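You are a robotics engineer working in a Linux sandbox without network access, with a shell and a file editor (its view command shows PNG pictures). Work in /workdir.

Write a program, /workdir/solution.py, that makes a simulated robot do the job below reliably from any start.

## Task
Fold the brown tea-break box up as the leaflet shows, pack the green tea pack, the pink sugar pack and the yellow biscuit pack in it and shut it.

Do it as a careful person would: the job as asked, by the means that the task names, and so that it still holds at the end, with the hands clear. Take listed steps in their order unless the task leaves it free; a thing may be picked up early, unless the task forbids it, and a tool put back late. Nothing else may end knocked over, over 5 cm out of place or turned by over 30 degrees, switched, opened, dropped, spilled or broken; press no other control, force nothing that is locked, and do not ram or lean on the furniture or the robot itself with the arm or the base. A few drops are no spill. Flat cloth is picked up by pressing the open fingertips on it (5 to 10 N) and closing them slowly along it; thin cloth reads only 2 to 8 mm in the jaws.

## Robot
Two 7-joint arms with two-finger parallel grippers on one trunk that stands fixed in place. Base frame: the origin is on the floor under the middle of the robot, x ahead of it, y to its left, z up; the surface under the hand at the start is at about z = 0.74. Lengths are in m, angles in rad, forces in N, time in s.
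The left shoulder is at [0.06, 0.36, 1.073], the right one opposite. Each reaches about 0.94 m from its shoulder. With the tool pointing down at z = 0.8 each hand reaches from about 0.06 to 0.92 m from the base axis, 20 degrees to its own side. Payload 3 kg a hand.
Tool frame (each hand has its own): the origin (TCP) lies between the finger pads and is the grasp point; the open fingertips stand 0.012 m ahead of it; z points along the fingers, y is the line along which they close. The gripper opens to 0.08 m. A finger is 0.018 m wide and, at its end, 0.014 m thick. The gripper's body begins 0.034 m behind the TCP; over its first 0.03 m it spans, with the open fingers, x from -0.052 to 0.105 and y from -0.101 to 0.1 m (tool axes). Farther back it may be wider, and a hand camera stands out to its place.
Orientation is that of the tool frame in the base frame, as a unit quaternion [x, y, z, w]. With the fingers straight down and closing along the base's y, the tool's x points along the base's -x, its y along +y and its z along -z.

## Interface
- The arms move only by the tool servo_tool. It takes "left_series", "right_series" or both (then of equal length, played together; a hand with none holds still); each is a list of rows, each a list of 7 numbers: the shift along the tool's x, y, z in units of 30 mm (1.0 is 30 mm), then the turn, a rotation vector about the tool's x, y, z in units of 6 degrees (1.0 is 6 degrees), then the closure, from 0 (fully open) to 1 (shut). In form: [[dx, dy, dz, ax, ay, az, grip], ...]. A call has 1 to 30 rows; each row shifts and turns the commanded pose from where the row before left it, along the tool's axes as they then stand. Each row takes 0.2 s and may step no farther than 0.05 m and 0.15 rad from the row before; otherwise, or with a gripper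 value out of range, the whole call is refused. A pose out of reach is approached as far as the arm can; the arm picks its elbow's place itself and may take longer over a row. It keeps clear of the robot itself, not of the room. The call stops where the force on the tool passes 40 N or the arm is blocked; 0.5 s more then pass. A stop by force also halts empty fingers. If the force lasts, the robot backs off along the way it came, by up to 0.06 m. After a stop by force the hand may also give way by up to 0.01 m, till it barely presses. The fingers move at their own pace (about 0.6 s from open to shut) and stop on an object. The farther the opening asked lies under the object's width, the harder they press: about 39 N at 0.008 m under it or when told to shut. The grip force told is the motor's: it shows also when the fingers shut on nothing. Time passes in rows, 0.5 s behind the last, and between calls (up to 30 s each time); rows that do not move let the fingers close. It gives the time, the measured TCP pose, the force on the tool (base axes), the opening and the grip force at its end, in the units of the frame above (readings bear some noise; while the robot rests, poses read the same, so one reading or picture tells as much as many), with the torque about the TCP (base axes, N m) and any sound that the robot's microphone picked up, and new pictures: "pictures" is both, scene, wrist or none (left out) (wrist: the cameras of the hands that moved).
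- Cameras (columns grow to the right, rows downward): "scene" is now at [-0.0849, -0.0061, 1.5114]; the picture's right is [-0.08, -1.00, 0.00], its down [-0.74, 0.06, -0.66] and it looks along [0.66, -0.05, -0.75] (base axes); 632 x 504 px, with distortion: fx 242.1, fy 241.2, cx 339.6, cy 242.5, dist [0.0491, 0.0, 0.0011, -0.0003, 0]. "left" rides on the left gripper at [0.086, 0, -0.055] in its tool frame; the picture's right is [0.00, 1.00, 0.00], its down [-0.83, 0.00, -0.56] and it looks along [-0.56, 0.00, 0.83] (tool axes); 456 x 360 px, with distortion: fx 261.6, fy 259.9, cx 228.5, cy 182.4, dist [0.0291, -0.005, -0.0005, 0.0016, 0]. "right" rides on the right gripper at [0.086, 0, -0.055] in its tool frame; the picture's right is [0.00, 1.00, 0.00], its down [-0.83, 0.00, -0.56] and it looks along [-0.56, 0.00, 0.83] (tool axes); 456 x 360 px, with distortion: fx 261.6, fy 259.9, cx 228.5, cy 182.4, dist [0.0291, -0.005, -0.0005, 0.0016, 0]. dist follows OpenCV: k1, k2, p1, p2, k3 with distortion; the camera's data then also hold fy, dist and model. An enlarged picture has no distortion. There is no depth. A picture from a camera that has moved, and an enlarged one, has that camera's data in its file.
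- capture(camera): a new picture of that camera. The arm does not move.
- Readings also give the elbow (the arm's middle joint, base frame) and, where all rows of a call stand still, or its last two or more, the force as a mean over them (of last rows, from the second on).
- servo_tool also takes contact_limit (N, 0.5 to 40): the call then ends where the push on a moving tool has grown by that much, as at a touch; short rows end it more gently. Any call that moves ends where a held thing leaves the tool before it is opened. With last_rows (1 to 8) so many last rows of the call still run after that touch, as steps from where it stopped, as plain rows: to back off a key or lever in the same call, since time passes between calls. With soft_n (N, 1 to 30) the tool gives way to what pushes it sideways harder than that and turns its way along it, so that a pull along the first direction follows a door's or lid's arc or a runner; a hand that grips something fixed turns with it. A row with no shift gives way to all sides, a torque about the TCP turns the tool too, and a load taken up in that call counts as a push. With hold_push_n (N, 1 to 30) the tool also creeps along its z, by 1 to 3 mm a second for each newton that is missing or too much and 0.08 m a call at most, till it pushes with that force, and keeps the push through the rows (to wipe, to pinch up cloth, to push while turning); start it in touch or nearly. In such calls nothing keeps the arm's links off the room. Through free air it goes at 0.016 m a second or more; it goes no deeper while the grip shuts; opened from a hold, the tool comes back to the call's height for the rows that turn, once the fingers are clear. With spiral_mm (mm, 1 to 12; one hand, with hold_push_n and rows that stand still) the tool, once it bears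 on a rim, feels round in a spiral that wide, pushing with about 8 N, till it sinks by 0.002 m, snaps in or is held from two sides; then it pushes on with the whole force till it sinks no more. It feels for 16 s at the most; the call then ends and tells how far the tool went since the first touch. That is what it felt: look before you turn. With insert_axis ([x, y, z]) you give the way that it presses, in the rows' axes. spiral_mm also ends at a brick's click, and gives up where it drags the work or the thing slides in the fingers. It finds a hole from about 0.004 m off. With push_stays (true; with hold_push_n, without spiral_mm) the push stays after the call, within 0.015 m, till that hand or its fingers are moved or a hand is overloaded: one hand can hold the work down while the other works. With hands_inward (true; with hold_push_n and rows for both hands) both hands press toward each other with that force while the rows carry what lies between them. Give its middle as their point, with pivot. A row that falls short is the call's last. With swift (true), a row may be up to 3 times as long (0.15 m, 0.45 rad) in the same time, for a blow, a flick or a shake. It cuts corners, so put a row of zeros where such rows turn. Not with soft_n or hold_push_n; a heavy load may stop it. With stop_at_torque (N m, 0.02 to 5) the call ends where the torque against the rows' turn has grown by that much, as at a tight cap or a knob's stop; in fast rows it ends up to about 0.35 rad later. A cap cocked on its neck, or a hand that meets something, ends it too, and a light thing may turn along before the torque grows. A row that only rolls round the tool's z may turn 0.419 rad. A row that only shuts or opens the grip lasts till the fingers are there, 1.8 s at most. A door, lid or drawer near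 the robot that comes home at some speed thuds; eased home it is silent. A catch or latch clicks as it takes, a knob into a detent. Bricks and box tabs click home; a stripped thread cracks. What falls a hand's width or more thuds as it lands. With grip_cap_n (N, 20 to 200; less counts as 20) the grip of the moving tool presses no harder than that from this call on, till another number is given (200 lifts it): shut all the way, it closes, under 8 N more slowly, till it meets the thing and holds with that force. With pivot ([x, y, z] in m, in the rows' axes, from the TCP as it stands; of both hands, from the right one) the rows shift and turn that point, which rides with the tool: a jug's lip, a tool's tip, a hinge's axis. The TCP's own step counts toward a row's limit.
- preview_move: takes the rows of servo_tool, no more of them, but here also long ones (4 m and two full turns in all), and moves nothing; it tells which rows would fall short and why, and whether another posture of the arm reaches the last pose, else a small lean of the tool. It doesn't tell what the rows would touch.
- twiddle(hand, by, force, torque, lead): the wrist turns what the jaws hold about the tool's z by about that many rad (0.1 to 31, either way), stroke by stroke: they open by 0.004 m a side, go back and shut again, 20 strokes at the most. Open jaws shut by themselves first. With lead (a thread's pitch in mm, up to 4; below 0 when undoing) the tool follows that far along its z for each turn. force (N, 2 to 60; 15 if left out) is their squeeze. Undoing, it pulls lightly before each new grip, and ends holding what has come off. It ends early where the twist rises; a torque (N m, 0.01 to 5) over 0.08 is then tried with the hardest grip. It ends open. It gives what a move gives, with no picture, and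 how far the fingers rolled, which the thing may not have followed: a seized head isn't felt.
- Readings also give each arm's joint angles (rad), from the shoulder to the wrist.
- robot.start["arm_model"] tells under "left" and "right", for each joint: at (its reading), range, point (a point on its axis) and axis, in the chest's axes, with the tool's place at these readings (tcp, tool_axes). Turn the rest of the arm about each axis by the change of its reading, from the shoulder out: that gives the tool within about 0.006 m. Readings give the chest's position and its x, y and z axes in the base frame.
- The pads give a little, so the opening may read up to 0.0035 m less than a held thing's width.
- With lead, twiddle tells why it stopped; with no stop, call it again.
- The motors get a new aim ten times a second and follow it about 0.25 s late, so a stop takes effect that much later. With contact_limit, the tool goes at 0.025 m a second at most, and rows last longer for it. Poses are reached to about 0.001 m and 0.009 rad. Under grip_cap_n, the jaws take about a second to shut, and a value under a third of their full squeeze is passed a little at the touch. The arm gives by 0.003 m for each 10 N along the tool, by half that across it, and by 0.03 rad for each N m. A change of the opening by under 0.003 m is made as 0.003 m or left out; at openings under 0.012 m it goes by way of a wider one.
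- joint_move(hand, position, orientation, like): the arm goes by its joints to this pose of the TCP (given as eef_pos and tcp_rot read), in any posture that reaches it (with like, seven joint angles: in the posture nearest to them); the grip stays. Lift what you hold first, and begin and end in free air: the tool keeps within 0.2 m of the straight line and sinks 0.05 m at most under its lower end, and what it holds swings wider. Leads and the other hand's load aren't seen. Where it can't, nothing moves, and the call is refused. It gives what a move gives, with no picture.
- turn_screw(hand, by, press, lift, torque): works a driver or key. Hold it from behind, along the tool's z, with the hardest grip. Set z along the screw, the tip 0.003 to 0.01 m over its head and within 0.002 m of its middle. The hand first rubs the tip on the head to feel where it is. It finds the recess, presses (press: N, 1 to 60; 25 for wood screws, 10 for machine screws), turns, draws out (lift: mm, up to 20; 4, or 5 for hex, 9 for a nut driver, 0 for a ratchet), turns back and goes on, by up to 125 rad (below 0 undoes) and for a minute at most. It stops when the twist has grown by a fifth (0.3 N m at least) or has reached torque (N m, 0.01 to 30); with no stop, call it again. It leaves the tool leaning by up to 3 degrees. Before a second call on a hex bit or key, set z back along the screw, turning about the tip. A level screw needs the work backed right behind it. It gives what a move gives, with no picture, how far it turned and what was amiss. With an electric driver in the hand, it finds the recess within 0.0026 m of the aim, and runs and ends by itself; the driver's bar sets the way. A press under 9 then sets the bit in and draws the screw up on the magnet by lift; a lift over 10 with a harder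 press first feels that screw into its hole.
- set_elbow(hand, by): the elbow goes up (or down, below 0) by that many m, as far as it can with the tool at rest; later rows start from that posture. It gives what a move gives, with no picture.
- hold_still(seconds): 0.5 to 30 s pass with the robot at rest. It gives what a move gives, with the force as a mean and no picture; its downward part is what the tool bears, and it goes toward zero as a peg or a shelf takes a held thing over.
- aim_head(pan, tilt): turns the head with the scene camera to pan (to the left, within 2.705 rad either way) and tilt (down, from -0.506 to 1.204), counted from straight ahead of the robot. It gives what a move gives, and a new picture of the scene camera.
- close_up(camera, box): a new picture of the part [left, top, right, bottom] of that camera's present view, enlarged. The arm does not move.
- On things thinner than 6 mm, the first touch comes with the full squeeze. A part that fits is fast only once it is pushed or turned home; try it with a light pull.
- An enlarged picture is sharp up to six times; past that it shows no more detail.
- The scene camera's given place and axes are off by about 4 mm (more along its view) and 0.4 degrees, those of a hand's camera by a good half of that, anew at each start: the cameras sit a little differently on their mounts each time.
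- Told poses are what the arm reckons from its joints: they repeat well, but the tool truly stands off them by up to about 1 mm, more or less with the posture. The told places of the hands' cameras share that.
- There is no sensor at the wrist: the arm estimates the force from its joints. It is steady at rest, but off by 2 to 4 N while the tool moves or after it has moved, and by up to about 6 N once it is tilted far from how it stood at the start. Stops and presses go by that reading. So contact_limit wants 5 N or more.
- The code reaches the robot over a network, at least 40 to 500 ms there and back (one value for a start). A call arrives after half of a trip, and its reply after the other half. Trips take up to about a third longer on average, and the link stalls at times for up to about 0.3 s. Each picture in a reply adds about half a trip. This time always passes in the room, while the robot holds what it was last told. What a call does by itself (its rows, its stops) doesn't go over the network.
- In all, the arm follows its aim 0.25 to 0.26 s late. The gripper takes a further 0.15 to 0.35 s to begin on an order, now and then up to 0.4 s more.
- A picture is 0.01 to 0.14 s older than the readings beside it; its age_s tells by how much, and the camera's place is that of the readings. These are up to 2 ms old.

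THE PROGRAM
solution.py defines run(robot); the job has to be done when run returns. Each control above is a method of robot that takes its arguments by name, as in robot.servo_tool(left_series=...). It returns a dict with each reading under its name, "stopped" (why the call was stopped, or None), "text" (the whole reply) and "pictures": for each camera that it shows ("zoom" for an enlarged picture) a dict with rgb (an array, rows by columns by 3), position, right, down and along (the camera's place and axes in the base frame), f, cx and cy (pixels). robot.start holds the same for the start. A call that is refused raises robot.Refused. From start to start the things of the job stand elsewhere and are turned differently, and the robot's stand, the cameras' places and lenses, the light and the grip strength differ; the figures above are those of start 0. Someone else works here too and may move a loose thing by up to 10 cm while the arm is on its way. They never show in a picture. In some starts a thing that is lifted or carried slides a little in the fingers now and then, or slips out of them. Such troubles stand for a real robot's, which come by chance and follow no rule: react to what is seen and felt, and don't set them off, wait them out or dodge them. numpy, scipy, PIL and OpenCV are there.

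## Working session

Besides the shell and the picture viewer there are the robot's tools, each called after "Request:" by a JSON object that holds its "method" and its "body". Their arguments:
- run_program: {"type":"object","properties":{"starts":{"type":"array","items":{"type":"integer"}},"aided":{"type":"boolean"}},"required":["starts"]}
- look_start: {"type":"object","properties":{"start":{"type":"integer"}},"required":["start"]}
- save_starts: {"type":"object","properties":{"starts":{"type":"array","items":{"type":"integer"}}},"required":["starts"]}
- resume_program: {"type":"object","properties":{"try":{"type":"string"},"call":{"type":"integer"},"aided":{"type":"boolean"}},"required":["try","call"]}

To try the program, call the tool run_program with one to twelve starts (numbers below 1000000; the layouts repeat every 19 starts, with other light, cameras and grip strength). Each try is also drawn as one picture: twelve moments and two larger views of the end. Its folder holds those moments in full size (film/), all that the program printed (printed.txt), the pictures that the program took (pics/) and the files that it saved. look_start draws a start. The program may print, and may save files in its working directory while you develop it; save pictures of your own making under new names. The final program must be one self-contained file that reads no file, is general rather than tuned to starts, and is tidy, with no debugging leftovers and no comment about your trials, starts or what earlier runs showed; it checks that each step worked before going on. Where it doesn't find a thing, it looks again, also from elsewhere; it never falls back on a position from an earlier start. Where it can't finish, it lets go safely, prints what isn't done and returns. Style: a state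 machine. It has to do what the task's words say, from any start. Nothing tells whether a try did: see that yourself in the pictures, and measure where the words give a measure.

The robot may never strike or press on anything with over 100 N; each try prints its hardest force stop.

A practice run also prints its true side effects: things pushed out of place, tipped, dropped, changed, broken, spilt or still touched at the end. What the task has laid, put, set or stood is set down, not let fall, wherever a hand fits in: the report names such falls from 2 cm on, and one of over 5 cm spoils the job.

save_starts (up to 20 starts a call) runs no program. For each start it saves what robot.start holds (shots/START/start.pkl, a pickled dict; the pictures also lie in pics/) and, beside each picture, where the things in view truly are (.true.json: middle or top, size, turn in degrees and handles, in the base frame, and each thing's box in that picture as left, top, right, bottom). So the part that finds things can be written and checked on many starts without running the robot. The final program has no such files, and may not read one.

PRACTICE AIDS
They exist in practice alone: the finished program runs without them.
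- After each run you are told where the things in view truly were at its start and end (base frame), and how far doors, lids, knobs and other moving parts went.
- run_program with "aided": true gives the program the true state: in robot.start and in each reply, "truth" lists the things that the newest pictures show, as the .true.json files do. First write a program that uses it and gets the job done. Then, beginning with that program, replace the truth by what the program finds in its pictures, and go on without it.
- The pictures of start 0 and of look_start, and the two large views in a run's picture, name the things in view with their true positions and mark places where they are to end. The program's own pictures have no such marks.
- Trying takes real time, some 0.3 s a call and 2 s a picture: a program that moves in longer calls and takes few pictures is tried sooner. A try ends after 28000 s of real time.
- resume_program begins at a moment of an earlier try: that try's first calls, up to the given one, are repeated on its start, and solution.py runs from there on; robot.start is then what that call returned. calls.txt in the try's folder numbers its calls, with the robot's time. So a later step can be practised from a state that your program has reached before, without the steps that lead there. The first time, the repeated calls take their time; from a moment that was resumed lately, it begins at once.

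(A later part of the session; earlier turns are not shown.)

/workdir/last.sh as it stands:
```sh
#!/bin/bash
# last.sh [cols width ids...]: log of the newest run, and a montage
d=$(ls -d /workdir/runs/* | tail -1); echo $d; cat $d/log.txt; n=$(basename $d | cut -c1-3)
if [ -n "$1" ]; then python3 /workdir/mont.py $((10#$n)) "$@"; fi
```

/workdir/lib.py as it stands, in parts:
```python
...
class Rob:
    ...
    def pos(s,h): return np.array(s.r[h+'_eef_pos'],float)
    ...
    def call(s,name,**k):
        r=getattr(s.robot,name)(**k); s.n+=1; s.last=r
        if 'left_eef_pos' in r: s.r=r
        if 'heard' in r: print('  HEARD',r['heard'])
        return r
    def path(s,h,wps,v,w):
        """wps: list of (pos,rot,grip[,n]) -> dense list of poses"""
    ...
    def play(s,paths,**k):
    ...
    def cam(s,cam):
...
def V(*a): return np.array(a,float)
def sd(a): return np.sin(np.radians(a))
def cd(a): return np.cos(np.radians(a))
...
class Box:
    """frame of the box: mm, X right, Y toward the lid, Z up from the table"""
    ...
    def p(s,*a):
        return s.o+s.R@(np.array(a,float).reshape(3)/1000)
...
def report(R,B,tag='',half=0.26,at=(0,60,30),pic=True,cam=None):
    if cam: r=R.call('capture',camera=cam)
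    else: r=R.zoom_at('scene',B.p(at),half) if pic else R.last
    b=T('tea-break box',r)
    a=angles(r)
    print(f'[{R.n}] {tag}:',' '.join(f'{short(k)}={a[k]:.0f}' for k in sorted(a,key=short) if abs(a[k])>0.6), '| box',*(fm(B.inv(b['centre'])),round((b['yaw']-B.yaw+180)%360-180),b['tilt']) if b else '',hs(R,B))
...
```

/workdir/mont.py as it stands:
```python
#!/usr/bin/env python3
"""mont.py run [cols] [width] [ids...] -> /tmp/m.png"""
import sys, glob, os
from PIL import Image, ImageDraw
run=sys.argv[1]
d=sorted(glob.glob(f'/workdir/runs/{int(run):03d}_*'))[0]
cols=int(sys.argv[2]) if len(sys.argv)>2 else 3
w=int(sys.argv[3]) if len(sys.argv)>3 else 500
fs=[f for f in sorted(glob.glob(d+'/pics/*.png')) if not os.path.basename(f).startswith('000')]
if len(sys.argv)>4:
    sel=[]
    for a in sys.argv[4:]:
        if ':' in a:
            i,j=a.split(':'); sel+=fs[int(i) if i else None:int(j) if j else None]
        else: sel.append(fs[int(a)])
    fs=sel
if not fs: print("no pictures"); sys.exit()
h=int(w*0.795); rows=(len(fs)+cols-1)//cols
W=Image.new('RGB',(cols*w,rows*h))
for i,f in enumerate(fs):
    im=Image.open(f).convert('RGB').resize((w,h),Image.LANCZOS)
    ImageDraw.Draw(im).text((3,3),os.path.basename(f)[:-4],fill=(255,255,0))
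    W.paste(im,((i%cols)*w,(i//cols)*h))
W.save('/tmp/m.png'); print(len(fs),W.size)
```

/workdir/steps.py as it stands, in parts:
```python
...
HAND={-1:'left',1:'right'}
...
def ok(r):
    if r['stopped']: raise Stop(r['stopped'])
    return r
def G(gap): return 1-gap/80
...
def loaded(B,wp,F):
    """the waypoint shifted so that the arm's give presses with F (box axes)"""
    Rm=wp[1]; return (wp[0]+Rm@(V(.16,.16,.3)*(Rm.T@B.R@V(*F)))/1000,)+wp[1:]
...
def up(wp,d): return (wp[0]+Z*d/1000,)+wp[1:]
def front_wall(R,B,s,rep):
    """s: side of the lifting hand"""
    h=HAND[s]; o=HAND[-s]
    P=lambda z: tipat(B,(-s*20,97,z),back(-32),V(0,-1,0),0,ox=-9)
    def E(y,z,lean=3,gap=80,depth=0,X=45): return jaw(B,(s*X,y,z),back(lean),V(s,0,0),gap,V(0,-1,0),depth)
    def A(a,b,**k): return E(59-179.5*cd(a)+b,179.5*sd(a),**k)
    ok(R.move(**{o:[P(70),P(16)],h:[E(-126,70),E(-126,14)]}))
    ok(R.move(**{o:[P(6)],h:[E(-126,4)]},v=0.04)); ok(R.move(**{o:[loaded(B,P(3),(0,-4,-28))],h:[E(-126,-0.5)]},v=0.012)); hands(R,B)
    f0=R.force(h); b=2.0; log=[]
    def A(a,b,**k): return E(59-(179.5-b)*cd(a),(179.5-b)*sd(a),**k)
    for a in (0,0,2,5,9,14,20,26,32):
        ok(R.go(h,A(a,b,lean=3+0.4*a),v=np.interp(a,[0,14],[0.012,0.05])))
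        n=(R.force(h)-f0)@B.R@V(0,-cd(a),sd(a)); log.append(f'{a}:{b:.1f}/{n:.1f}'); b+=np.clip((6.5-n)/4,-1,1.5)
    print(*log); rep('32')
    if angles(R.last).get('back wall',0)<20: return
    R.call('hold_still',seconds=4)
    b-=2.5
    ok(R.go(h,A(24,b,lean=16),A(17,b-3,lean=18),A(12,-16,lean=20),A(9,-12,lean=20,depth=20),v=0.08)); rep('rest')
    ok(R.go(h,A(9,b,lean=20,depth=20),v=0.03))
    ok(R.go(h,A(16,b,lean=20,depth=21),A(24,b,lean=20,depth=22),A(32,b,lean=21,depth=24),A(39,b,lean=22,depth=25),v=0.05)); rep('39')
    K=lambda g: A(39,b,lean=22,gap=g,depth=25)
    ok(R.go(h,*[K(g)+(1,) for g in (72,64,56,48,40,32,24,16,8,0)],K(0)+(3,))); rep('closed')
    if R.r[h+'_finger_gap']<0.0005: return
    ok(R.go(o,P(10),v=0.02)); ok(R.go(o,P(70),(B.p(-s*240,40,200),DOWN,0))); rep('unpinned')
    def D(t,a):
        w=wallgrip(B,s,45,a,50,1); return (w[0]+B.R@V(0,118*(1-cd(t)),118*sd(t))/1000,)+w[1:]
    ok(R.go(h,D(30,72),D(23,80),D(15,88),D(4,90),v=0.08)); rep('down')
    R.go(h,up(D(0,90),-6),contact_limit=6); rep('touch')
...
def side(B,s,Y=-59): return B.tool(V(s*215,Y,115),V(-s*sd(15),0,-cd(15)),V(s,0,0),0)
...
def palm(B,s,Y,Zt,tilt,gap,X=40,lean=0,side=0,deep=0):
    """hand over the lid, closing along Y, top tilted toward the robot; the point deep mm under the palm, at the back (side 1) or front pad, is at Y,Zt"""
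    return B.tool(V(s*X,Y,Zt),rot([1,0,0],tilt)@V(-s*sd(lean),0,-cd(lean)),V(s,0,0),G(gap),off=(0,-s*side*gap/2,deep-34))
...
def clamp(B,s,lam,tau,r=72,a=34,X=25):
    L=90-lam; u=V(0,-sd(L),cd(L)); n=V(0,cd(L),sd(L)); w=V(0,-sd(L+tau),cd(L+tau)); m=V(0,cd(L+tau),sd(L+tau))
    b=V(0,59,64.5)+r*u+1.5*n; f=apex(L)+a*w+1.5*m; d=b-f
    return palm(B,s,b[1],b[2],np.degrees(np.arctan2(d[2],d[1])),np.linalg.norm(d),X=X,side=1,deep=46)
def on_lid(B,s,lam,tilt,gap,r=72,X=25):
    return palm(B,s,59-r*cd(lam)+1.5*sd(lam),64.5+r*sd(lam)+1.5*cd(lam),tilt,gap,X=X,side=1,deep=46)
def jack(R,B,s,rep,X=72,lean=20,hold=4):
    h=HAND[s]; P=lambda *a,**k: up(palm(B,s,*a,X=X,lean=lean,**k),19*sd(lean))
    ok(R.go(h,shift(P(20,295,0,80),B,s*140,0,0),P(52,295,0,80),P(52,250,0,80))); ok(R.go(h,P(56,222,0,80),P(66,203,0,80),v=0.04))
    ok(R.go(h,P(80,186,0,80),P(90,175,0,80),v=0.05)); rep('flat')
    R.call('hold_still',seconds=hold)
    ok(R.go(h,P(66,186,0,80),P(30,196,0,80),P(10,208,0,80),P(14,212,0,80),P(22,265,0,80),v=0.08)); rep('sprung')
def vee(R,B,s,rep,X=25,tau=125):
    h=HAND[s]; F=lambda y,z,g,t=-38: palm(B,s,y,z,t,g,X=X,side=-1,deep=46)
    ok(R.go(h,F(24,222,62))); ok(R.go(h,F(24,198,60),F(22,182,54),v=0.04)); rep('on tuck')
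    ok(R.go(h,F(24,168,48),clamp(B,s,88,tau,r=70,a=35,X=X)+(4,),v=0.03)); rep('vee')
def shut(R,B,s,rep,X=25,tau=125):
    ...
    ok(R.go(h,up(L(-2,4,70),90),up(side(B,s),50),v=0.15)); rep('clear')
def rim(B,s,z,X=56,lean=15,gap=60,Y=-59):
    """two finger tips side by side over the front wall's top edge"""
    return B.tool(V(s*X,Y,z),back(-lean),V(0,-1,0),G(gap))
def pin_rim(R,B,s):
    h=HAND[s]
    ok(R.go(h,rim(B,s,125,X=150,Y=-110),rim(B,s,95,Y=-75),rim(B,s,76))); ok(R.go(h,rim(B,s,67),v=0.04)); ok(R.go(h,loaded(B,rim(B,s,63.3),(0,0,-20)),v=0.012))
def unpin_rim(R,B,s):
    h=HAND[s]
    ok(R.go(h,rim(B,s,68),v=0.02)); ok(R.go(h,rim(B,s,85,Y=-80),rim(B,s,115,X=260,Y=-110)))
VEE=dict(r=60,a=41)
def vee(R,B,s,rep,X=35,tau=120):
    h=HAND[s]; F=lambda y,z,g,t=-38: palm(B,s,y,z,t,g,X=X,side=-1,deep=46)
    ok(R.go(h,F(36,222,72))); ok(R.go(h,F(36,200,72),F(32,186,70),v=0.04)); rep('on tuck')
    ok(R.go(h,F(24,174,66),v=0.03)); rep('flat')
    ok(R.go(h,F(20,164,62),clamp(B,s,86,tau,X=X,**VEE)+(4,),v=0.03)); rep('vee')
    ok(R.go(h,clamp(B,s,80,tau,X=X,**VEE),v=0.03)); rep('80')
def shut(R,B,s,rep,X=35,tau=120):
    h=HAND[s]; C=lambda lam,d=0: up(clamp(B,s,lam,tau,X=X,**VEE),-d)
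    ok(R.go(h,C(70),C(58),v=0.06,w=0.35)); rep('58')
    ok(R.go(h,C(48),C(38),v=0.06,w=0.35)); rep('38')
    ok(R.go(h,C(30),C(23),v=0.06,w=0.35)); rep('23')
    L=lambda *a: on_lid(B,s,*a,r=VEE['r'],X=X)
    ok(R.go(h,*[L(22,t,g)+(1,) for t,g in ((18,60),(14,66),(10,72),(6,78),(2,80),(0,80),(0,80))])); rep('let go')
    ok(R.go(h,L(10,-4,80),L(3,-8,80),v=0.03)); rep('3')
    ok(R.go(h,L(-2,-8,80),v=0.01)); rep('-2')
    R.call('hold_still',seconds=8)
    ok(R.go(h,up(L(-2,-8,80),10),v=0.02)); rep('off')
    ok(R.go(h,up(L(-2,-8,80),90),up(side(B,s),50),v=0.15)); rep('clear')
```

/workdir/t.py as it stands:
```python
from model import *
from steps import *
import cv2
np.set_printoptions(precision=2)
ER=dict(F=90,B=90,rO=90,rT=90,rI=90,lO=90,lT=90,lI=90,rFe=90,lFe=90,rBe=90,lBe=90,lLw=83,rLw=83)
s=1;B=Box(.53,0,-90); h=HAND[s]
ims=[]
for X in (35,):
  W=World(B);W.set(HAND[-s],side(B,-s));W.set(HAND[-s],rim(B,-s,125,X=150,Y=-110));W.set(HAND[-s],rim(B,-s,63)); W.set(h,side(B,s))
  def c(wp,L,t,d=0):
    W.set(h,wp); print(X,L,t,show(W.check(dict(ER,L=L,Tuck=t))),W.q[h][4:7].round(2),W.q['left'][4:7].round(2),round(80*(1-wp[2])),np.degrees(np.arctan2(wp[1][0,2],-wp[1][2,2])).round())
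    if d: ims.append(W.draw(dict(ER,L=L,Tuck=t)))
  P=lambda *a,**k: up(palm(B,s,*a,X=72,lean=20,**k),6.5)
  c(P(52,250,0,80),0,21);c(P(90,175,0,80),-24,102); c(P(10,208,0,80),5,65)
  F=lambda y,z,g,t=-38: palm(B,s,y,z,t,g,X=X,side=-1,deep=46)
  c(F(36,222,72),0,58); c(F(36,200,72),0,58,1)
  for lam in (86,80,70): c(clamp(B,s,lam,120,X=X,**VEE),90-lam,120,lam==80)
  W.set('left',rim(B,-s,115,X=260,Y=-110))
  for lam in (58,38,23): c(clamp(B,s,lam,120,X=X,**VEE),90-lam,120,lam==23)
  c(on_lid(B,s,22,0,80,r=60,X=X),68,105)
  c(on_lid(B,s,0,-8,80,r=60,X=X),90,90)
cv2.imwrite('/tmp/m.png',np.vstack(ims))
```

View /tmp/m.png

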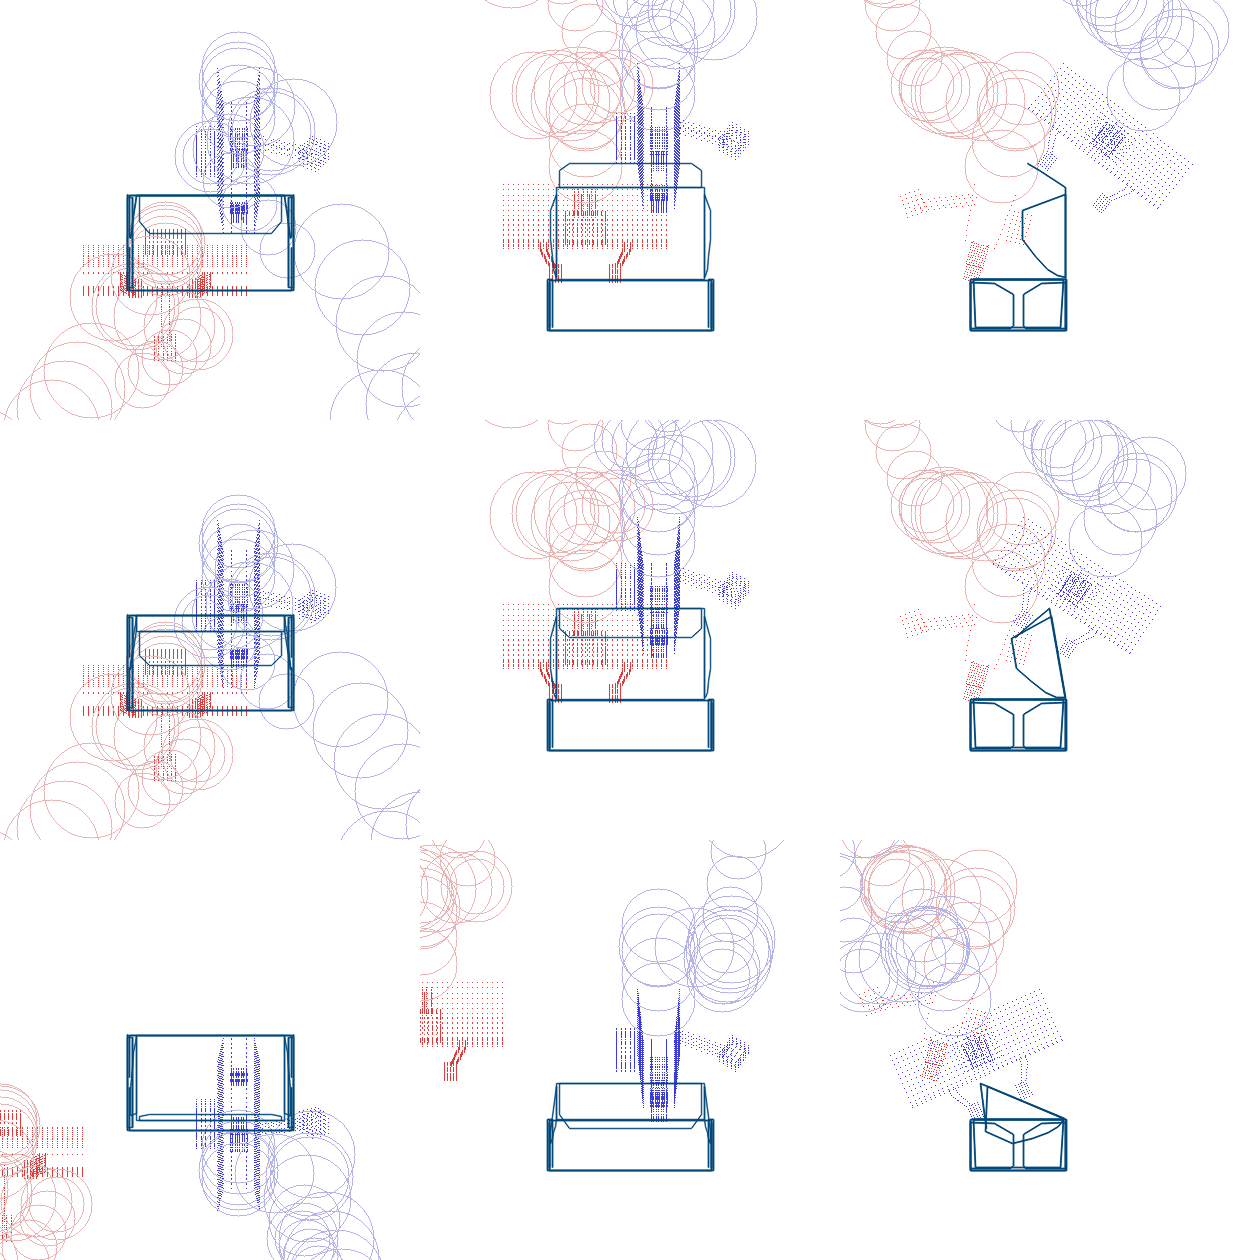

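```bash
cd /workdir && sed -i 's/return B.tool(V(s\*X,Y,z),back(-lean),V(0,-1,0),G(gap))/return B.tool(V(s*X,Y,z),back(lean),V(0,-1,0),G(gap))/; s/def rim(B,s,z,X=56,lean=15,gap=60,Y=-59)/def rim(B,s,z,X=56,lean=15,gap=60,Y=-60)/; s/VEE=dict(r=60,a=41)/VEE=dict(r=60,a=39)/' steps.py && python3 t.py
```

```text
35 0 21 l.tip-F=-1 l.tip-lO=2 l.tip-lT=-1 l.tip-lI=-1 l.tip-lFe=1 AA=109 [ 0.41  0.68 -1.41] [-0.84  0.21  1.38] 80 -0.0
35 -24 102 l.tip-F=-1 l.tip-lO=2 l.tip-lT=-1 l.tip-lI=-1 l.tip-lFe=1 r.body-L=4 r.body-Tuck=-1 r.body-rLw=12 AA=87 [ 0.4   0.59 -1.46] [-0.84  0.21  1.38] 80 -0.0
35 5 65 l.tip-F=-1 l.tip-lO=2 l.tip-lT=-1 l.tip-lI=-1 l.tip-lFe=1 r.tip-L=-1 r.tip-Tuck=-0 r.flare-L=10 r.flare-Tuck=10 AA=67 LR.body-tip=20 [ 0.48  0.54 -1.46] [-0.84  0.21  1.38] 80 -0.0
35 0 58 l.tip-F=-1 l.tip-lO=2 l.tip-lT=-1 l.tip-lI=-1 l.tip-lFe=1 AA=181 [ 0.15  1.77 -1.08] [-0.84  0.21  1.38] 72 -38.0
35 0 58 l.tip-F=-1 l.tip-lO=2 l.tip-lT=-1 l.tip-lI=-1 l.tip-lFe=1 AA=170 [ 0.14  1.73 -1.09] [-0.84  0.21  1.38] 72 -38.0
35 4 120 l.tip-F=-1 l.tip-lO=2 l.tip-lT=-1 l.tip-lI=-1 l.tip-lFe=1 r.body-L=7 r.body-Tuck=7 r.tip-L=-0 r.tip-Tuck=0 AA=145 [ 0.16  1.66 -1.1 ] [-0.84  0.21  1.38] 51 -41.0
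35 10 120 l.tip-F=-1 l.tip-lO=2 l.tip-lT=-1 l.tip-lI=-1 l.tip-lFe=1 r.body-L=7 r.body-Tuck=7 r.tip-L=-0 r.tip-Tuck=0 AA=117 [ 0.14  1.5  -1.1 ] [-0.84  0.21  1.38] 51 -35.0
35 20 120 l.cw-Tuck=9 l.tip-F=-1 l.tip-lO=2 l.tip-lT=-1 l.tip-lI=-1 l.tip-lFe=1 r.body-L=7 r.body-Tuck=7 r.tip-L=-0 r.tip-Tuck=0 AA=68 [ 0.1   1.24 -1.08] [-0.84  0.21  1.38] 51 -25.0
35 32 120 r.body-L=7 r.body-Tuck=7 r.tip-L=-0 r.tip-Tuck=0 AA=194 l.j4=7 [ 0.04  0.93 -1.03] [-0.79  0.06  0.9 ] 51 -13.0
35 52 120 r.body-L=7 r.body-Tuck=7 r.tip-L=0 r.tip-Tuck=0 AA=207 l.j4=7 [-0.24  0.44 -0.75] [-0.79  0.06  0.9 ] 51 7.0
35 67 120 r.body-L=7 r.body-Tuck=7 r.tip-F=2 r.tip-L=0 r.tip-Tuck=-0 AA=203 l.j4=7 [-0.75  0.14 -0.21] [-0.79  0.06  0.9 ] 51 22.0
35 68 105 r.tip-L=0 AA=199 l.j4=7 [-0.16  0.53 -0.82] [-0.79  0.06  0.9 ] 80 0.0
35 90 90 r.tip-L=-1 AA=189 l.j4=7 [-0.06  0.66 -0.91] [-0.79  0.06  0.9 ] 80 -8.0
```

```bash
cd /workdir && sed -i 's/def rim(B,s,z,X=56,lean=15/def rim(B,s,z,X=56,lean=10/; s/rim(B,s,115,X=260,Y=-110)/rim(B,s,125,X=250,Y=-70)/; s/ok(R.go(h,C(30),C(23),v=0.06,w=0.35)); rep(.23.)/ok(R.go(h,C(30),C(25),v=0.06,w=0.35)); rep("25")/; s/L(22,t,g)+(1,)/L(24,t,g)+(1,)/' steps.py && cat > solution.py <<'E'
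import sys; sys.path.insert(0,'/workdir')
from steps import *
def run(robot):
    R=Rob(robot); R.cam('scene')
    B=Box(.53,0,-90)
    def rep(tag): report(R,B,tag,half=0.17,at=(0,10,110))
    try:
        pin_rim(R,B,-1)
        jack(R,B,1,rep)
        vee(R,B,1,rep); unpin_rim(R,B,-1); rep('unpinned'); shut(R,B,1,rep)
        R.call('hold_still',seconds=10); rep('later')
    except Stop: rep('stop')
E
```

```text
(no output)
```

Request:
{"method": "resume_program", "body": {"try": "059_start1", "call": 239, "aided": true}}

```text
start 1: the program ran to its end; ended at 395 s after 28 calls; force stops 0; side effects: tea mailer lid is still touched; tea mailer flap is still touched; picture: runs/062_start1/film.png
truly, at the start (base frame, m): brown tea-break box middle [0.456, 0.022, 0.741], turned -88.0 degrees; green tea pack middle [0.764, 0.262, 0.749], turned 165.0 degrees; brown tea-break box inside top [0.46, 0.022, 0.743], turned -88.0 degrees; pink sugar pack middle [0.527, -0.311, 0.748], turned -104.0 degrees; yellow biscuit pack middle [0.62, -0.225, 0.749], turned 92.0 degrees; brown tea-break box right lid wing middle [0.639, -0.088, 0.741], turned to 0.0 degrees (shut 90.0, open 0.0); brown tea-break box right inner wall middle [0.462, -0.182, 0.741], turned to 0.0 degrees (shut 90.0, open 0.0); brown tea-break box right back ear middle [0.549, -0.102, 0.741], turned to 0.0 degrees (shut 90.0, open 0.0); brown tea-break box left back ear middle [0.541, 0.15, 0.741], turned to 0.0 degrees (shut 90.0, open 0.0); brown tea-break box right wall top middle [0.461, -0.148, 0.741], turned to 0.0 degrees (shut 90.0, open 0.0); brown tea-break box left lid wing middle [0.633, 0.142, 0.741], turned to 0.0 degrees (shut 90.0, open 0.0); brown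 tea-break box left outer wall middle [0.452, 0.157, 0.741], turned to -0.0 degrees (shut 90.0, open 0.0); brown tea-break box left wall top middle [0.451, 0.191, 0.741], turned to 0.0 degrees (shut 90.0, open 0.0); brown tea-break box back wall middle [0.547, 0.024, 0.741], turned to -0.0 degrees (shut 90.0, open 0.0); brown tea-break box right outer wall middle [0.46, -0.113, 0.741], turned to -0.0 degrees (shut 90.0, open 0.0); brown tea-break box left inner wall middle [0.45, 0.226, 0.741], turned to 0.0 degrees (shut 90.0, open 0.0)
truly, at the end (base frame, m): brown tea-break box middle [0.524, -0.001, 0.741], turned -90.0 degrees; green tea pack middle [0.764, 0.262, 0.749], turned 165.0 degrees; brown tea-break box inside top [0.528, -0.001, 0.743], turned -90.0 degrees; pink sugar pack middle [0.527, -0.311, 0.748], turned -104.0 degrees; yellow biscuit pack middle [0.62, -0.225, 0.749], turned 92.0 degrees; brown tea-break box tuck flap middle [0.491, -0.001, 0.847], turned to 126.4 degrees (shut 90.0, open 0.0); brown tea-break box lid middle [0.536, -0.001, 0.84], turned to 50.5 degrees (shut 90.0, open 0.0); brown tea-break box right lid wing middle [0.521, -0.094, 0.822], turned to 88.1 degrees (shut 90.0, open 0.0); brown tea-break box right wall top middle [0.523, -0.101, 0.805], turned to 81.7 degrees (shut 90.0, open 0.0); brown tea-break box front wall middle [0.465, 0.0, 0.773], turned to 90.4 degrees (shut 90.0, open 0.0); brown tea-break box right inner wall middle [0.523, -0.097, 0.774], turned to 97.6 degrees (shut 90.0, open 0.0); brown tea-break box right front ear middle [0.491, -0.101, 0.772], turned to 89.5 degrees (shut 90.0, open 0.0); brown tea-break box right outer wall middle [0.523, -0.104, 0.773], turned to 89.6 degrees (shut 90.0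, open 0.0); brown tea-break box back wall middle [0.582, -0.001, 0.773], turned to 91.2 degrees (shut 90.0, open 0.0); brown tea-break box left lid wing middle [0.522, 0.092, 0.822], turned to 88.1 degrees (shut 90.0, open 0.0); brown tea-break box left wall top middle [0.525, 0.099, 0.805], turned to 81.4 degrees (shut 90.0, open 0.0)
truly, parts that move: brown tea-break box right lid wing turns from 90 (shut) to 0 (open) degrees: 0 at the start, 0 to 88.1 on the way, 88.1 at the end; brown tea-break box right inner wall turns from 90 (shut) to 0 (open) degrees: 0 at the start, 0 to 97.6 on the way, 97.6 at the end; brown tea-break box right back ear turns from 90 (shut) to 0 (open) degrees: 0 at the start, 0 to 89.5 on the way, 89.5 at the end; brown tea-break box left back ear turns from 90 (shut) to 0 (open) degrees: 0 at the start, 0 to 90 on the way, 89.5 at the end; brown tea-break box right wall top turns from 90 (shut) to 0 (open) degrees: 0 at the start, 0 to 81.7 on the way, 81.7 at the end; brown tea-break box left lid wing turns from 90 (shut) to 0 (open) degrees: 0 at the start, 0 to 88.1 on the way, 88.1 at the end; brown tea-break box left outer wall turns from 90 (shut) to 0 (open) degrees: -0 at the start, -0 to 90.4 on the way, 89.6 at the end; brown tea-break box left wall top turns from 90 (shut) to 0 (open) degrees: 0 at the start, 0 to 81.4 on the way, 81.4 at the end
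```

```bash
cd /workdir && ./last.sh 4 400 | sed -E 's/ [lr](Be|Fe|I|O|T)=[0-9]+//g'
```

```text
/workdir/runs/062_start1
[7] flat: B=85 F=90 L=-27 Tuck=102 rLw=82 | box (1,-0,1) 0 0 | l(-54.8,-57.5,65.0) F(-2,-5,16) g59.8 | r(57.6,89.6,139.5) F(2,-3,4) g79.9 e-0.29
[10] sprung: B=91 F=90 L=-5 Tuck=58 lLw=82 rLw=82 | box (1,-0,2) 0 0 | l(-54.8,-56.9,64.8) F(-2,-2,15) g59.8 | r(57.0,22.1,228.6) F(0,-1,0) g79.9 e-0.31
[13] on tuck: B=91 F=90 L=-5 Tuck=84 lLw=82 rLw=82 | box (1,-0,1) 0 0 | l(-54.7,-56.9,64.8) F(-2,-2,15) g59.8 | r(35.7,59.4,165.0) F(-1,1,2) g69.1 e-0.25
[15] flat: B=91 F=90 Tuck=99 lLw=82 rLw=82 | box (1,-0,1) 0 0 | l(-54.7,-56.9,64.8) F(-1,-2,15) g59.8 | r(35.5,49.7,154.6) F(-0,0,4) g66.6 e-0.25
[17] vee: B=91 F=90 L=3 Tuck=118 lLw=82 rLw=82 | box (1,-0,1) 0 0 | l(-54.7,-56.9,64.8) F(-2,-3,16) g59.8 | r(35.4,36.6,142.9) F(-2,-0,3) g51.8 e-0.25
[19] 80: B=91 F=90 L=8 Tuck=120 lLw=82 rLw=82 | box (1,-0,1) 0 0 | l(-54.6,-56.9,64.8) F(-2,-2,16) g59.8 | r(35.6,28.9,139.1) F(-2,1,1) g51.1 e-0.26
[22] unpinned: B=91 F=90 L=7 Tuck=120 lLw=82 rLw=82 | box (1,-0,1) 0 0 | l(-249.5,-69.3,125.5) F(2,-4,0) g60.1 | r(35.7,28.9,139.2) F(-0,-0,2) g51.1 e-0.26
[24] 58: B=91 F=90 L=24 Tuck=125 lLw=83 rLw=83 | box (1,-6,1) 0 0 | l(-249.2,-68.9,125.6) F(1,-3,0) g60.1 | r(35.7,4.0,123.7) F(-0,2,4) g51.1 e-0.26
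[26] 38: B=91 F=90 L=44 Tuck=126 lLw=88 rLw=88 | box (1,-6,1) 0 0 | l(-249.3,-68.9,125.7) F(2,-4,0) g60.1 | r(35.3,-12.9,102.2) F(1,1,7) g51.5 e-0.26
  STOPPED: stopped in row 2 (right hand): the held thing left the tool; the commanded pose is now the measured one
[28] stop: B=91 F=90 L=50 Tuck=126 lLw=88 rLw=88 | box (1,-6,1) 0 0 | l(-249.3,-68.8,125.6) F(2,-4,0) g60.1 | r(35.3,-16.9,94.8) F(0,-1,2) g51.1 e-0.25
11 (1600, 954)
```

View /tmp/m.png

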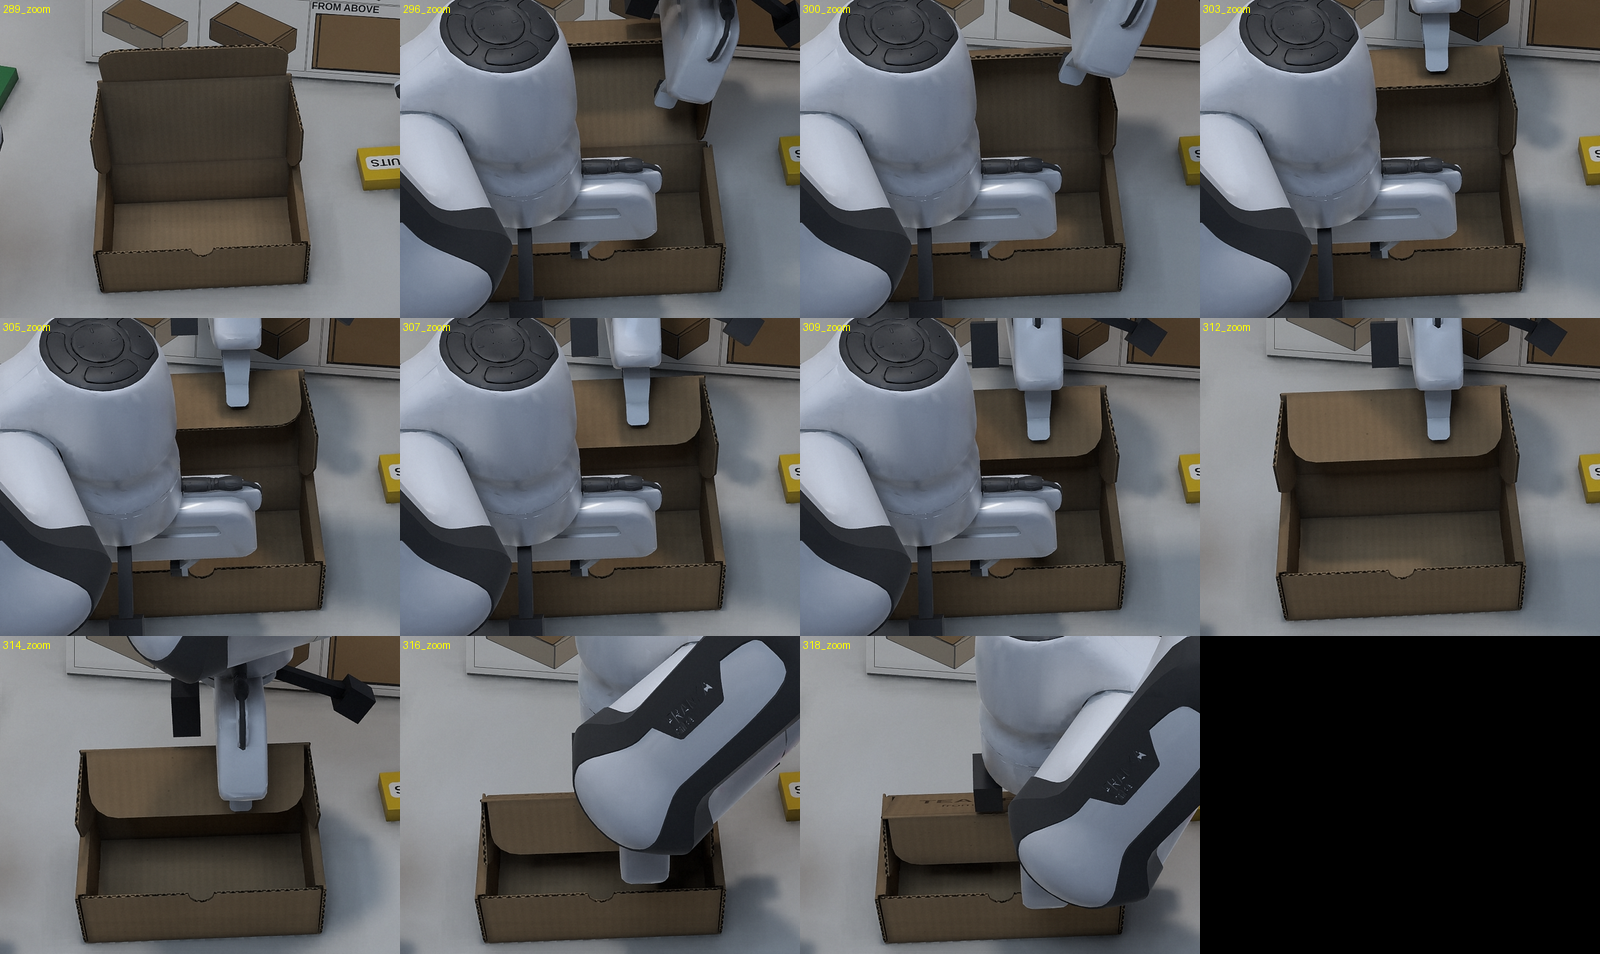

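```bash
cd /workdir && tail -4 runs/062_start1/calls.txt | cut -c1-150; cat > solution.py <<'E'
import sys; sys.path.insert(0,'/workdir')
from steps import *
def run(robot):
    R=Rob(robot); R.cam('scene')
    B=Box(.53,0,-90); s=1; h='right'; X=35; tau=120
    def rep(tag): report(R,B,tag,half=0.17,at=(0,10,110))
    def go(*w,**k):
        r=R.go(h,*w,**k)
        if r['stopped'] and 'left the tool' in r['stopped']: r=R.go(h,w[-1],**k)
        ok(r)
    try:
        C=lambda lam,d=0: up(clamp(B,s,lam,tau,X=X,**VEE),-d)
        go(C(25),v=0.06,w=0.35); rep('25')
        go(C(20),v=0.03,w=0.35); rep('20')
        B=Box(.524,0,-90)
        L=lambda *a: on_lid(B,s,*a,r=VEE['r']-4,X=X)
        go(*[L(21,t,g)+(1,) for t,g in ((22,60),(16,66),(10,72),(6,78),(2,80),(0,80),(0,80))]); rep('let go')
        go(L(10,-4,80),L(3,-8,80),v=0.03); rep('3')
        go(L(-2,-8,80),v=0.01); rep('-2')
        R.call('hold_still',seconds=8)
        go(up(L(-2,-8,80),10),v=0.02); rep('off')
        go(up(L(-2,-8,80),90),up(side(B,s),50),v=0.15); rep('clear')
        R.call('hold_still',seconds=10); rep('later')
    except Stop: rep('stop')
E
```

```text
264 393.4 s servo_tool
265 393.4 s close_up
266 395.0 s servo_tool
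267 395.0 s close_up
```

Request:
{"method": "resume_program", "body": {"try": "062_start1", "call": 267, "aided": true}}

```text
start 1: the program ran to its end; ended at 426 s after 17 calls; force stops 0; side effects: none; picture: runs/063_start1/film.png
truly, at the start (base frame, m): brown tea-break box middle [0.456, 0.022, 0.741], turned -88.0 degrees; green tea pack middle [0.764, 0.262, 0.749], turned 165.0 degrees; brown tea-break box inside top [0.46, 0.022, 0.743], turned -88.0 degrees; pink sugar pack middle [0.527, -0.311, 0.748], turned -104.0 degrees; yellow biscuit pack middle [0.62, -0.225, 0.749], turned 92.0 degrees; brown tea-break box right lid wing middle [0.639, -0.088, 0.741], turned to 0.0 degrees (shut 90.0, open 0.0); brown tea-break box right inner wall middle [0.462, -0.182, 0.741], turned to 0.0 degrees (shut 90.0, open 0.0); brown tea-break box right back ear middle [0.549, -0.102, 0.741], turned to 0.0 degrees (shut 90.0, open 0.0); brown tea-break box left back ear middle [0.541, 0.15, 0.741], turned to 0.0 degrees (shut 90.0, open 0.0); brown tea-break box right wall top middle [0.461, -0.148, 0.741], turned to 0.0 degrees (shut 90.0, open 0.0); brown tea-break box left lid wing middle [0.633, 0.142, 0.741], turned to 0.0 degrees (shut 90.0, open 0.0); brown tea-break box left outer wall middle [0.452, 0.157, 0.741], turned to -0.0 degrees (shut 90.0, open 0.0); brown tea-break box left wall top middle [0.451, 0.191, 0.741], turned to 0.0 degrees (shut 90.0, open 0.0); brown tea-break box back wall middle [0.547, 0.024, 0.741], turned to -0.0 degrees (shut 90.0, open 0.0); brown tea-break box right outer wall middle [0.46, -0.113, 0.741], turned to -0.0 degrees (shut 90.0, open 0.0); brown tea-break box left inner wall middle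 [0.45, 0.226, 0.741], turned to 0.0 degrees (shut 90.0, open 0.0)
truly, at the end (base frame, m): brown tea-break box middle [0.496, 0.0, 0.741], turned -88.0 degrees; green tea pack middle [0.764, 0.262, 0.749], turned 165.0 degrees; brown tea-break box inside top [0.5, 0.0, 0.743], turned -88.0 degrees; pink sugar pack middle [0.527, -0.311, 0.748], turned -104.0 degrees; yellow biscuit pack middle [0.62, -0.225, 0.749], turned 92.0 degrees; brown tea-break box right lid wing middle [0.502, -0.093, 0.83], turned to 87.9 degrees (shut 90.0, open 0.0); brown tea-break box right wall top middle [0.5, -0.1, 0.805], turned to 81.7 degrees (shut 90.0, open 0.0); brown tea-break box left lid wing middle [0.496, 0.093, 0.83], turned to 87.9 degrees (shut 90.0, open 0.0); brown tea-break box left wall top middle [0.493, 0.1, 0.805], turned to 81.4 degrees (shut 90.0, open 0.0); brown tea-break box right outer wall middle [0.5, -0.103, 0.773], turned to 89.6 degrees (shut 90.0, open 0.0); brown tea-break box left outer wall middle [0.492, 0.103, 0.773], turned to 89.6 degrees (shut 90.0, open 0.0); brown tea-break box right inner wall middle [0.5, -0.096, 0.774], turned to 97.6 degrees (shut 90.0, open 0.0); brown tea-break box left front ear middle [0.46, 0.099, 0.772], turned to 89.5 degrees (shut 90.0, open 0.0); brown tea-break box left inner wall middle [0.493, 0.096, 0.775], turned to 97.8 degrees (shut 90.0, open 0.0); brown tea-break box tuck flap middle [0.452, -0.002, 0.873], turned to 75.3 degrees (shut 90.0, open 0.0); brown tea-break box lid middle [0.516, 0.001, 0.846], turned to 44.7 degrees (shut 90.0, open 0.0)
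truly, parts that move: brown tea-break box right lid wing turns from 90 (shut) to 0 (open) degrees: 0 at the start, 0 to 88.6 on the way, 87.9 at the end; brown tea-break box right inner wall turns from 90 (shut) to 0 (open) degrees: 0 at the start, 0 to 97.6 on the way, 97.6 at the end; brown tea-break box right back ear turns from 90 (shut) to 0 (open) degrees: 0 at the start, 0 to 0 on the way, 0 at the end; brown tea-break box left back ear turns from 90 (shut) to 0 (open) degrees: 0 at the start, 0 to 90 on the way, 89.5 at the end; brown tea-break box right wall top turns from 90 (shut) to 0 (open) degrees: 0 at the start, 0 to 81.7 on the way, 81.7 at the end; brown tea-break box left lid wing turns from 90 (shut) to 0 (open) degrees: 0 at the start, 0 to 88.6 on the way, 87.9 at the end; brown tea-break box left outer wall turns from 90 (shut) to 0 (open) degrees: -0 at the start, -0 to 90.4 on the way, 89.6 at the end; brown tea-break box left wall top turns from 90 (shut) to 0 (open) degrees: 0 at the start, 0 to 81.4 on the way, 81.4 at the end
```

```bash
cd /workdir && ./last.sh 4 400 | sed -E 's/ [lr](Be|Fe|I|O|T)=[0-9]+//g'
```

```text
/workdir/runs/063_start1
[2] 25: B=91 F=90 L=59 Tuck=127 lLw=88 rLw=88 | box (1,-5,1) 0 0 | l(-249.2,-69.1,125.8) F(1,-4,0) g60.1 | r(35.1,-18.3,83.9) F(2,-1,7) g51.5 e-0.22
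[4] 20: B=91 F=90 L=65 Tuck=127 lLw=88 rLw=88 | box (1,-5,1) 0 0 | l(-249.0,-68.9,125.8) F(1,-4,0) g60.1 | r(34.9,-19.7,77.0) F(2,-2,7) g51.1 e-0.20
[6] let go: B=90 F=86 L=66 Tuck=113 lLw=88 rLw=88 | box (1,-39,14) 0 12 | l(-249.2,-62.9,125.7) F(1,-4,0) g60.1 | r(35.3,-32.1,85.7) F(-0,0,2) g79.9 e-0.26
[8] 3: B=90 F=89 L=70 Tuck=116 lLw=88 rLw=88 | box (-0,-40,13) 0 11 | l(-249.2,-63.1,125.9) F(1,-4,0) g60.1 | r(34.1,-32.1,82.8) F(0,1,18) g79.9 e-0.26
  OFF right 13mm 3deg [0.42, 0.41, 0.21, 2.19, -0.04, 0.62, -0.92] 46] ["right joints allow a turn about the tool's z of"]
[10] -2: B=89 F=90 L=71 Tuck=116 lLw=89 rLw=89 | box (-0,-40,13) 0 11 | l(-249.2,-63.3,126.0) F(1,-4,0) g60.1 | r(33.7,-31.3,82.1) F(4,-1,26) g79.9 e-0.26
[13] off: B=89 F=90 L=71 Tuck=122 lLw=89 rLw=89 | box (-1,-40,10) 0 9 | l(-249.2,-63.3,125.9) F(1,-4,0) g60.1 | r(33.0,-34.0,82.4) F(-1,2,29) g79.9 e-0.26
[15] clear: B=89 F=90 Tuck=75 lLw=88 rLw=88 | box (-0,-28,1) 2 0 | l(-249.1,-62.9,125.7) F(1,-3,-1) g60.1 | r(216.6,-59.5,154.6) F(-1,-1,0) g79.9 e-0.34
[17] later: B=89 F=90 Tuck=75 lLw=88 rLw=88 | box (-0,-28,1) 2 0 | l(-249.1,-62.9,125.7) F(1,-3,-1) g60.1 | r(216.2,-59.5,154.7) F(-1,-1,0) g79.9 e-0.34
9 (1600, 954)
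```

View /tmp/m.png

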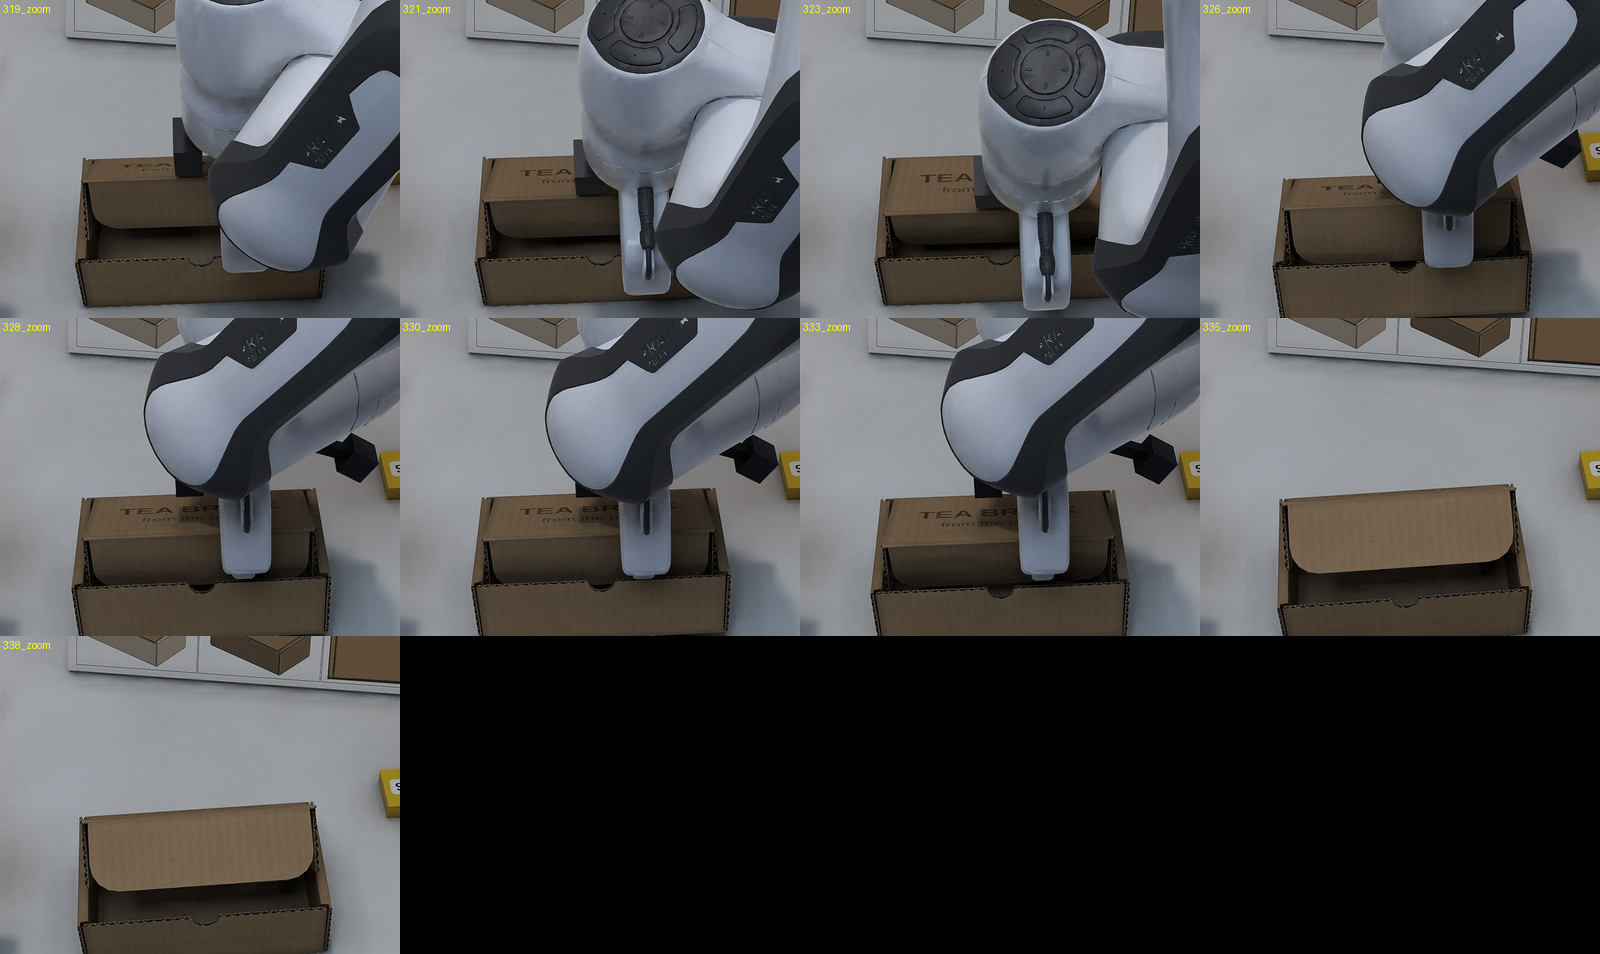

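```bash
cd /workdir
cat >> steps.py <<'E'
VEE=dict(r=55,a=42); TAU=114
def sure(R,h,*w,**k):
    """a move that goes on when the robot thinks a held thing has left"""
    pa=R.path(h,w,k.pop('v',0.2),k.pop('w',0.65))
    for i in range(4):
        r=R.play({h:pa})
        if not (r['stopped'] and 'left the tool' in r['stopped']): break
        j=int(np.argmin([np.linalg.norm(p[0]-R.pos(h)) for p in pa])); pa=pa[min(j+1,len(pa)-1):]
    return ok(r)
def pair(B,s,f,b,X=35):
    d=V(*b)-V(*f)
    return palm(B,s,b[0],b[1],np.degrees(np.arctan2(d[1],d[0])),min(80,np.linalg.norm(d)),X=X,side=1,deep=46)
def lidpt(lam,r): return (59-r*cd(lam)+1.5*sd(lam),64.5+r*sd(lam)+1.5*cd(lam))
def vee(R,B,s,rep,X=35):
    h=HAND[s]; F=lambda y,z,g,t=-38: palm(B,s,y,z,t,g,X=X,side=-1,deep=46)
    sure(R,h,F(36,222,74)); sure(R,h,F(36,200,74),F(32,186,74),F(22,174,70),F(16,164,66),clamp(B,s,86,TAU,X=X,**VEE)+(4,),clamp(B,s,79,TAU,X=X,**VEE),clamp(B,s,72,TAU,X=X,**VEE),v=0.04); rep('72')
def shut(R,B,s,rep,X=35):
    h=HAND[s]; C=lambda lam,d=1: up(clamp(B,s,lam,TAU,X=X,**VEE),-d); r=VEE['r']
    sure(R,h,C(64),C(56),C(48),C(40),C(32),v=0.05,w=0.3); rep('32')
    P=lambda lam,*f: pair(B,s,f,lidpt(lam,r),X)
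    sure(R,h,P(26,-46,72),P(21,-48,71),v=0.02,w=0.3); rep('21')
    sure(R,h,P(16,-53,72)+(2,),P(13,-60,76)+(2,),P(10,-70,80)+(2,),v=0.02,w=0.3); rep('let go')
    sure(R,h,P(3,-72,79),v=0.02); rep('3')
    sure(R,h,P(-4,-72,74),v=0.01); rep('-4')
    R.call('hold_still',seconds=8)
    sure(R,h,P(12,-72,90),v=0.02); rep('off')
    sure(R,h,up(P(12,-72,90),80),up(side(B,s),50),v=0.15); rep('clear')
E
cat > solution.py <<'E'
import sys; sys.path.insert(0,'/workdir')
from steps import *
def run(robot):
    R=Rob(robot); R.cam('scene')
    B=Box(.53,0,-90)
    def rep(tag): report(R,B,tag,half=0.17,at=(0,10,110))
    R.cmd['left']=loaded(B,rim(B,-1,63.3),(0,0,-20))[:2]; R.grip['left']=G(60)
    try:
        vee(R,B,1,rep); unpin_rim(R,B,-1); shut(R,B,1,rep)
        R.call('hold_still',seconds=10); rep('later')
    except Stop: rep('stop')
E
```

```text
(no output)
```

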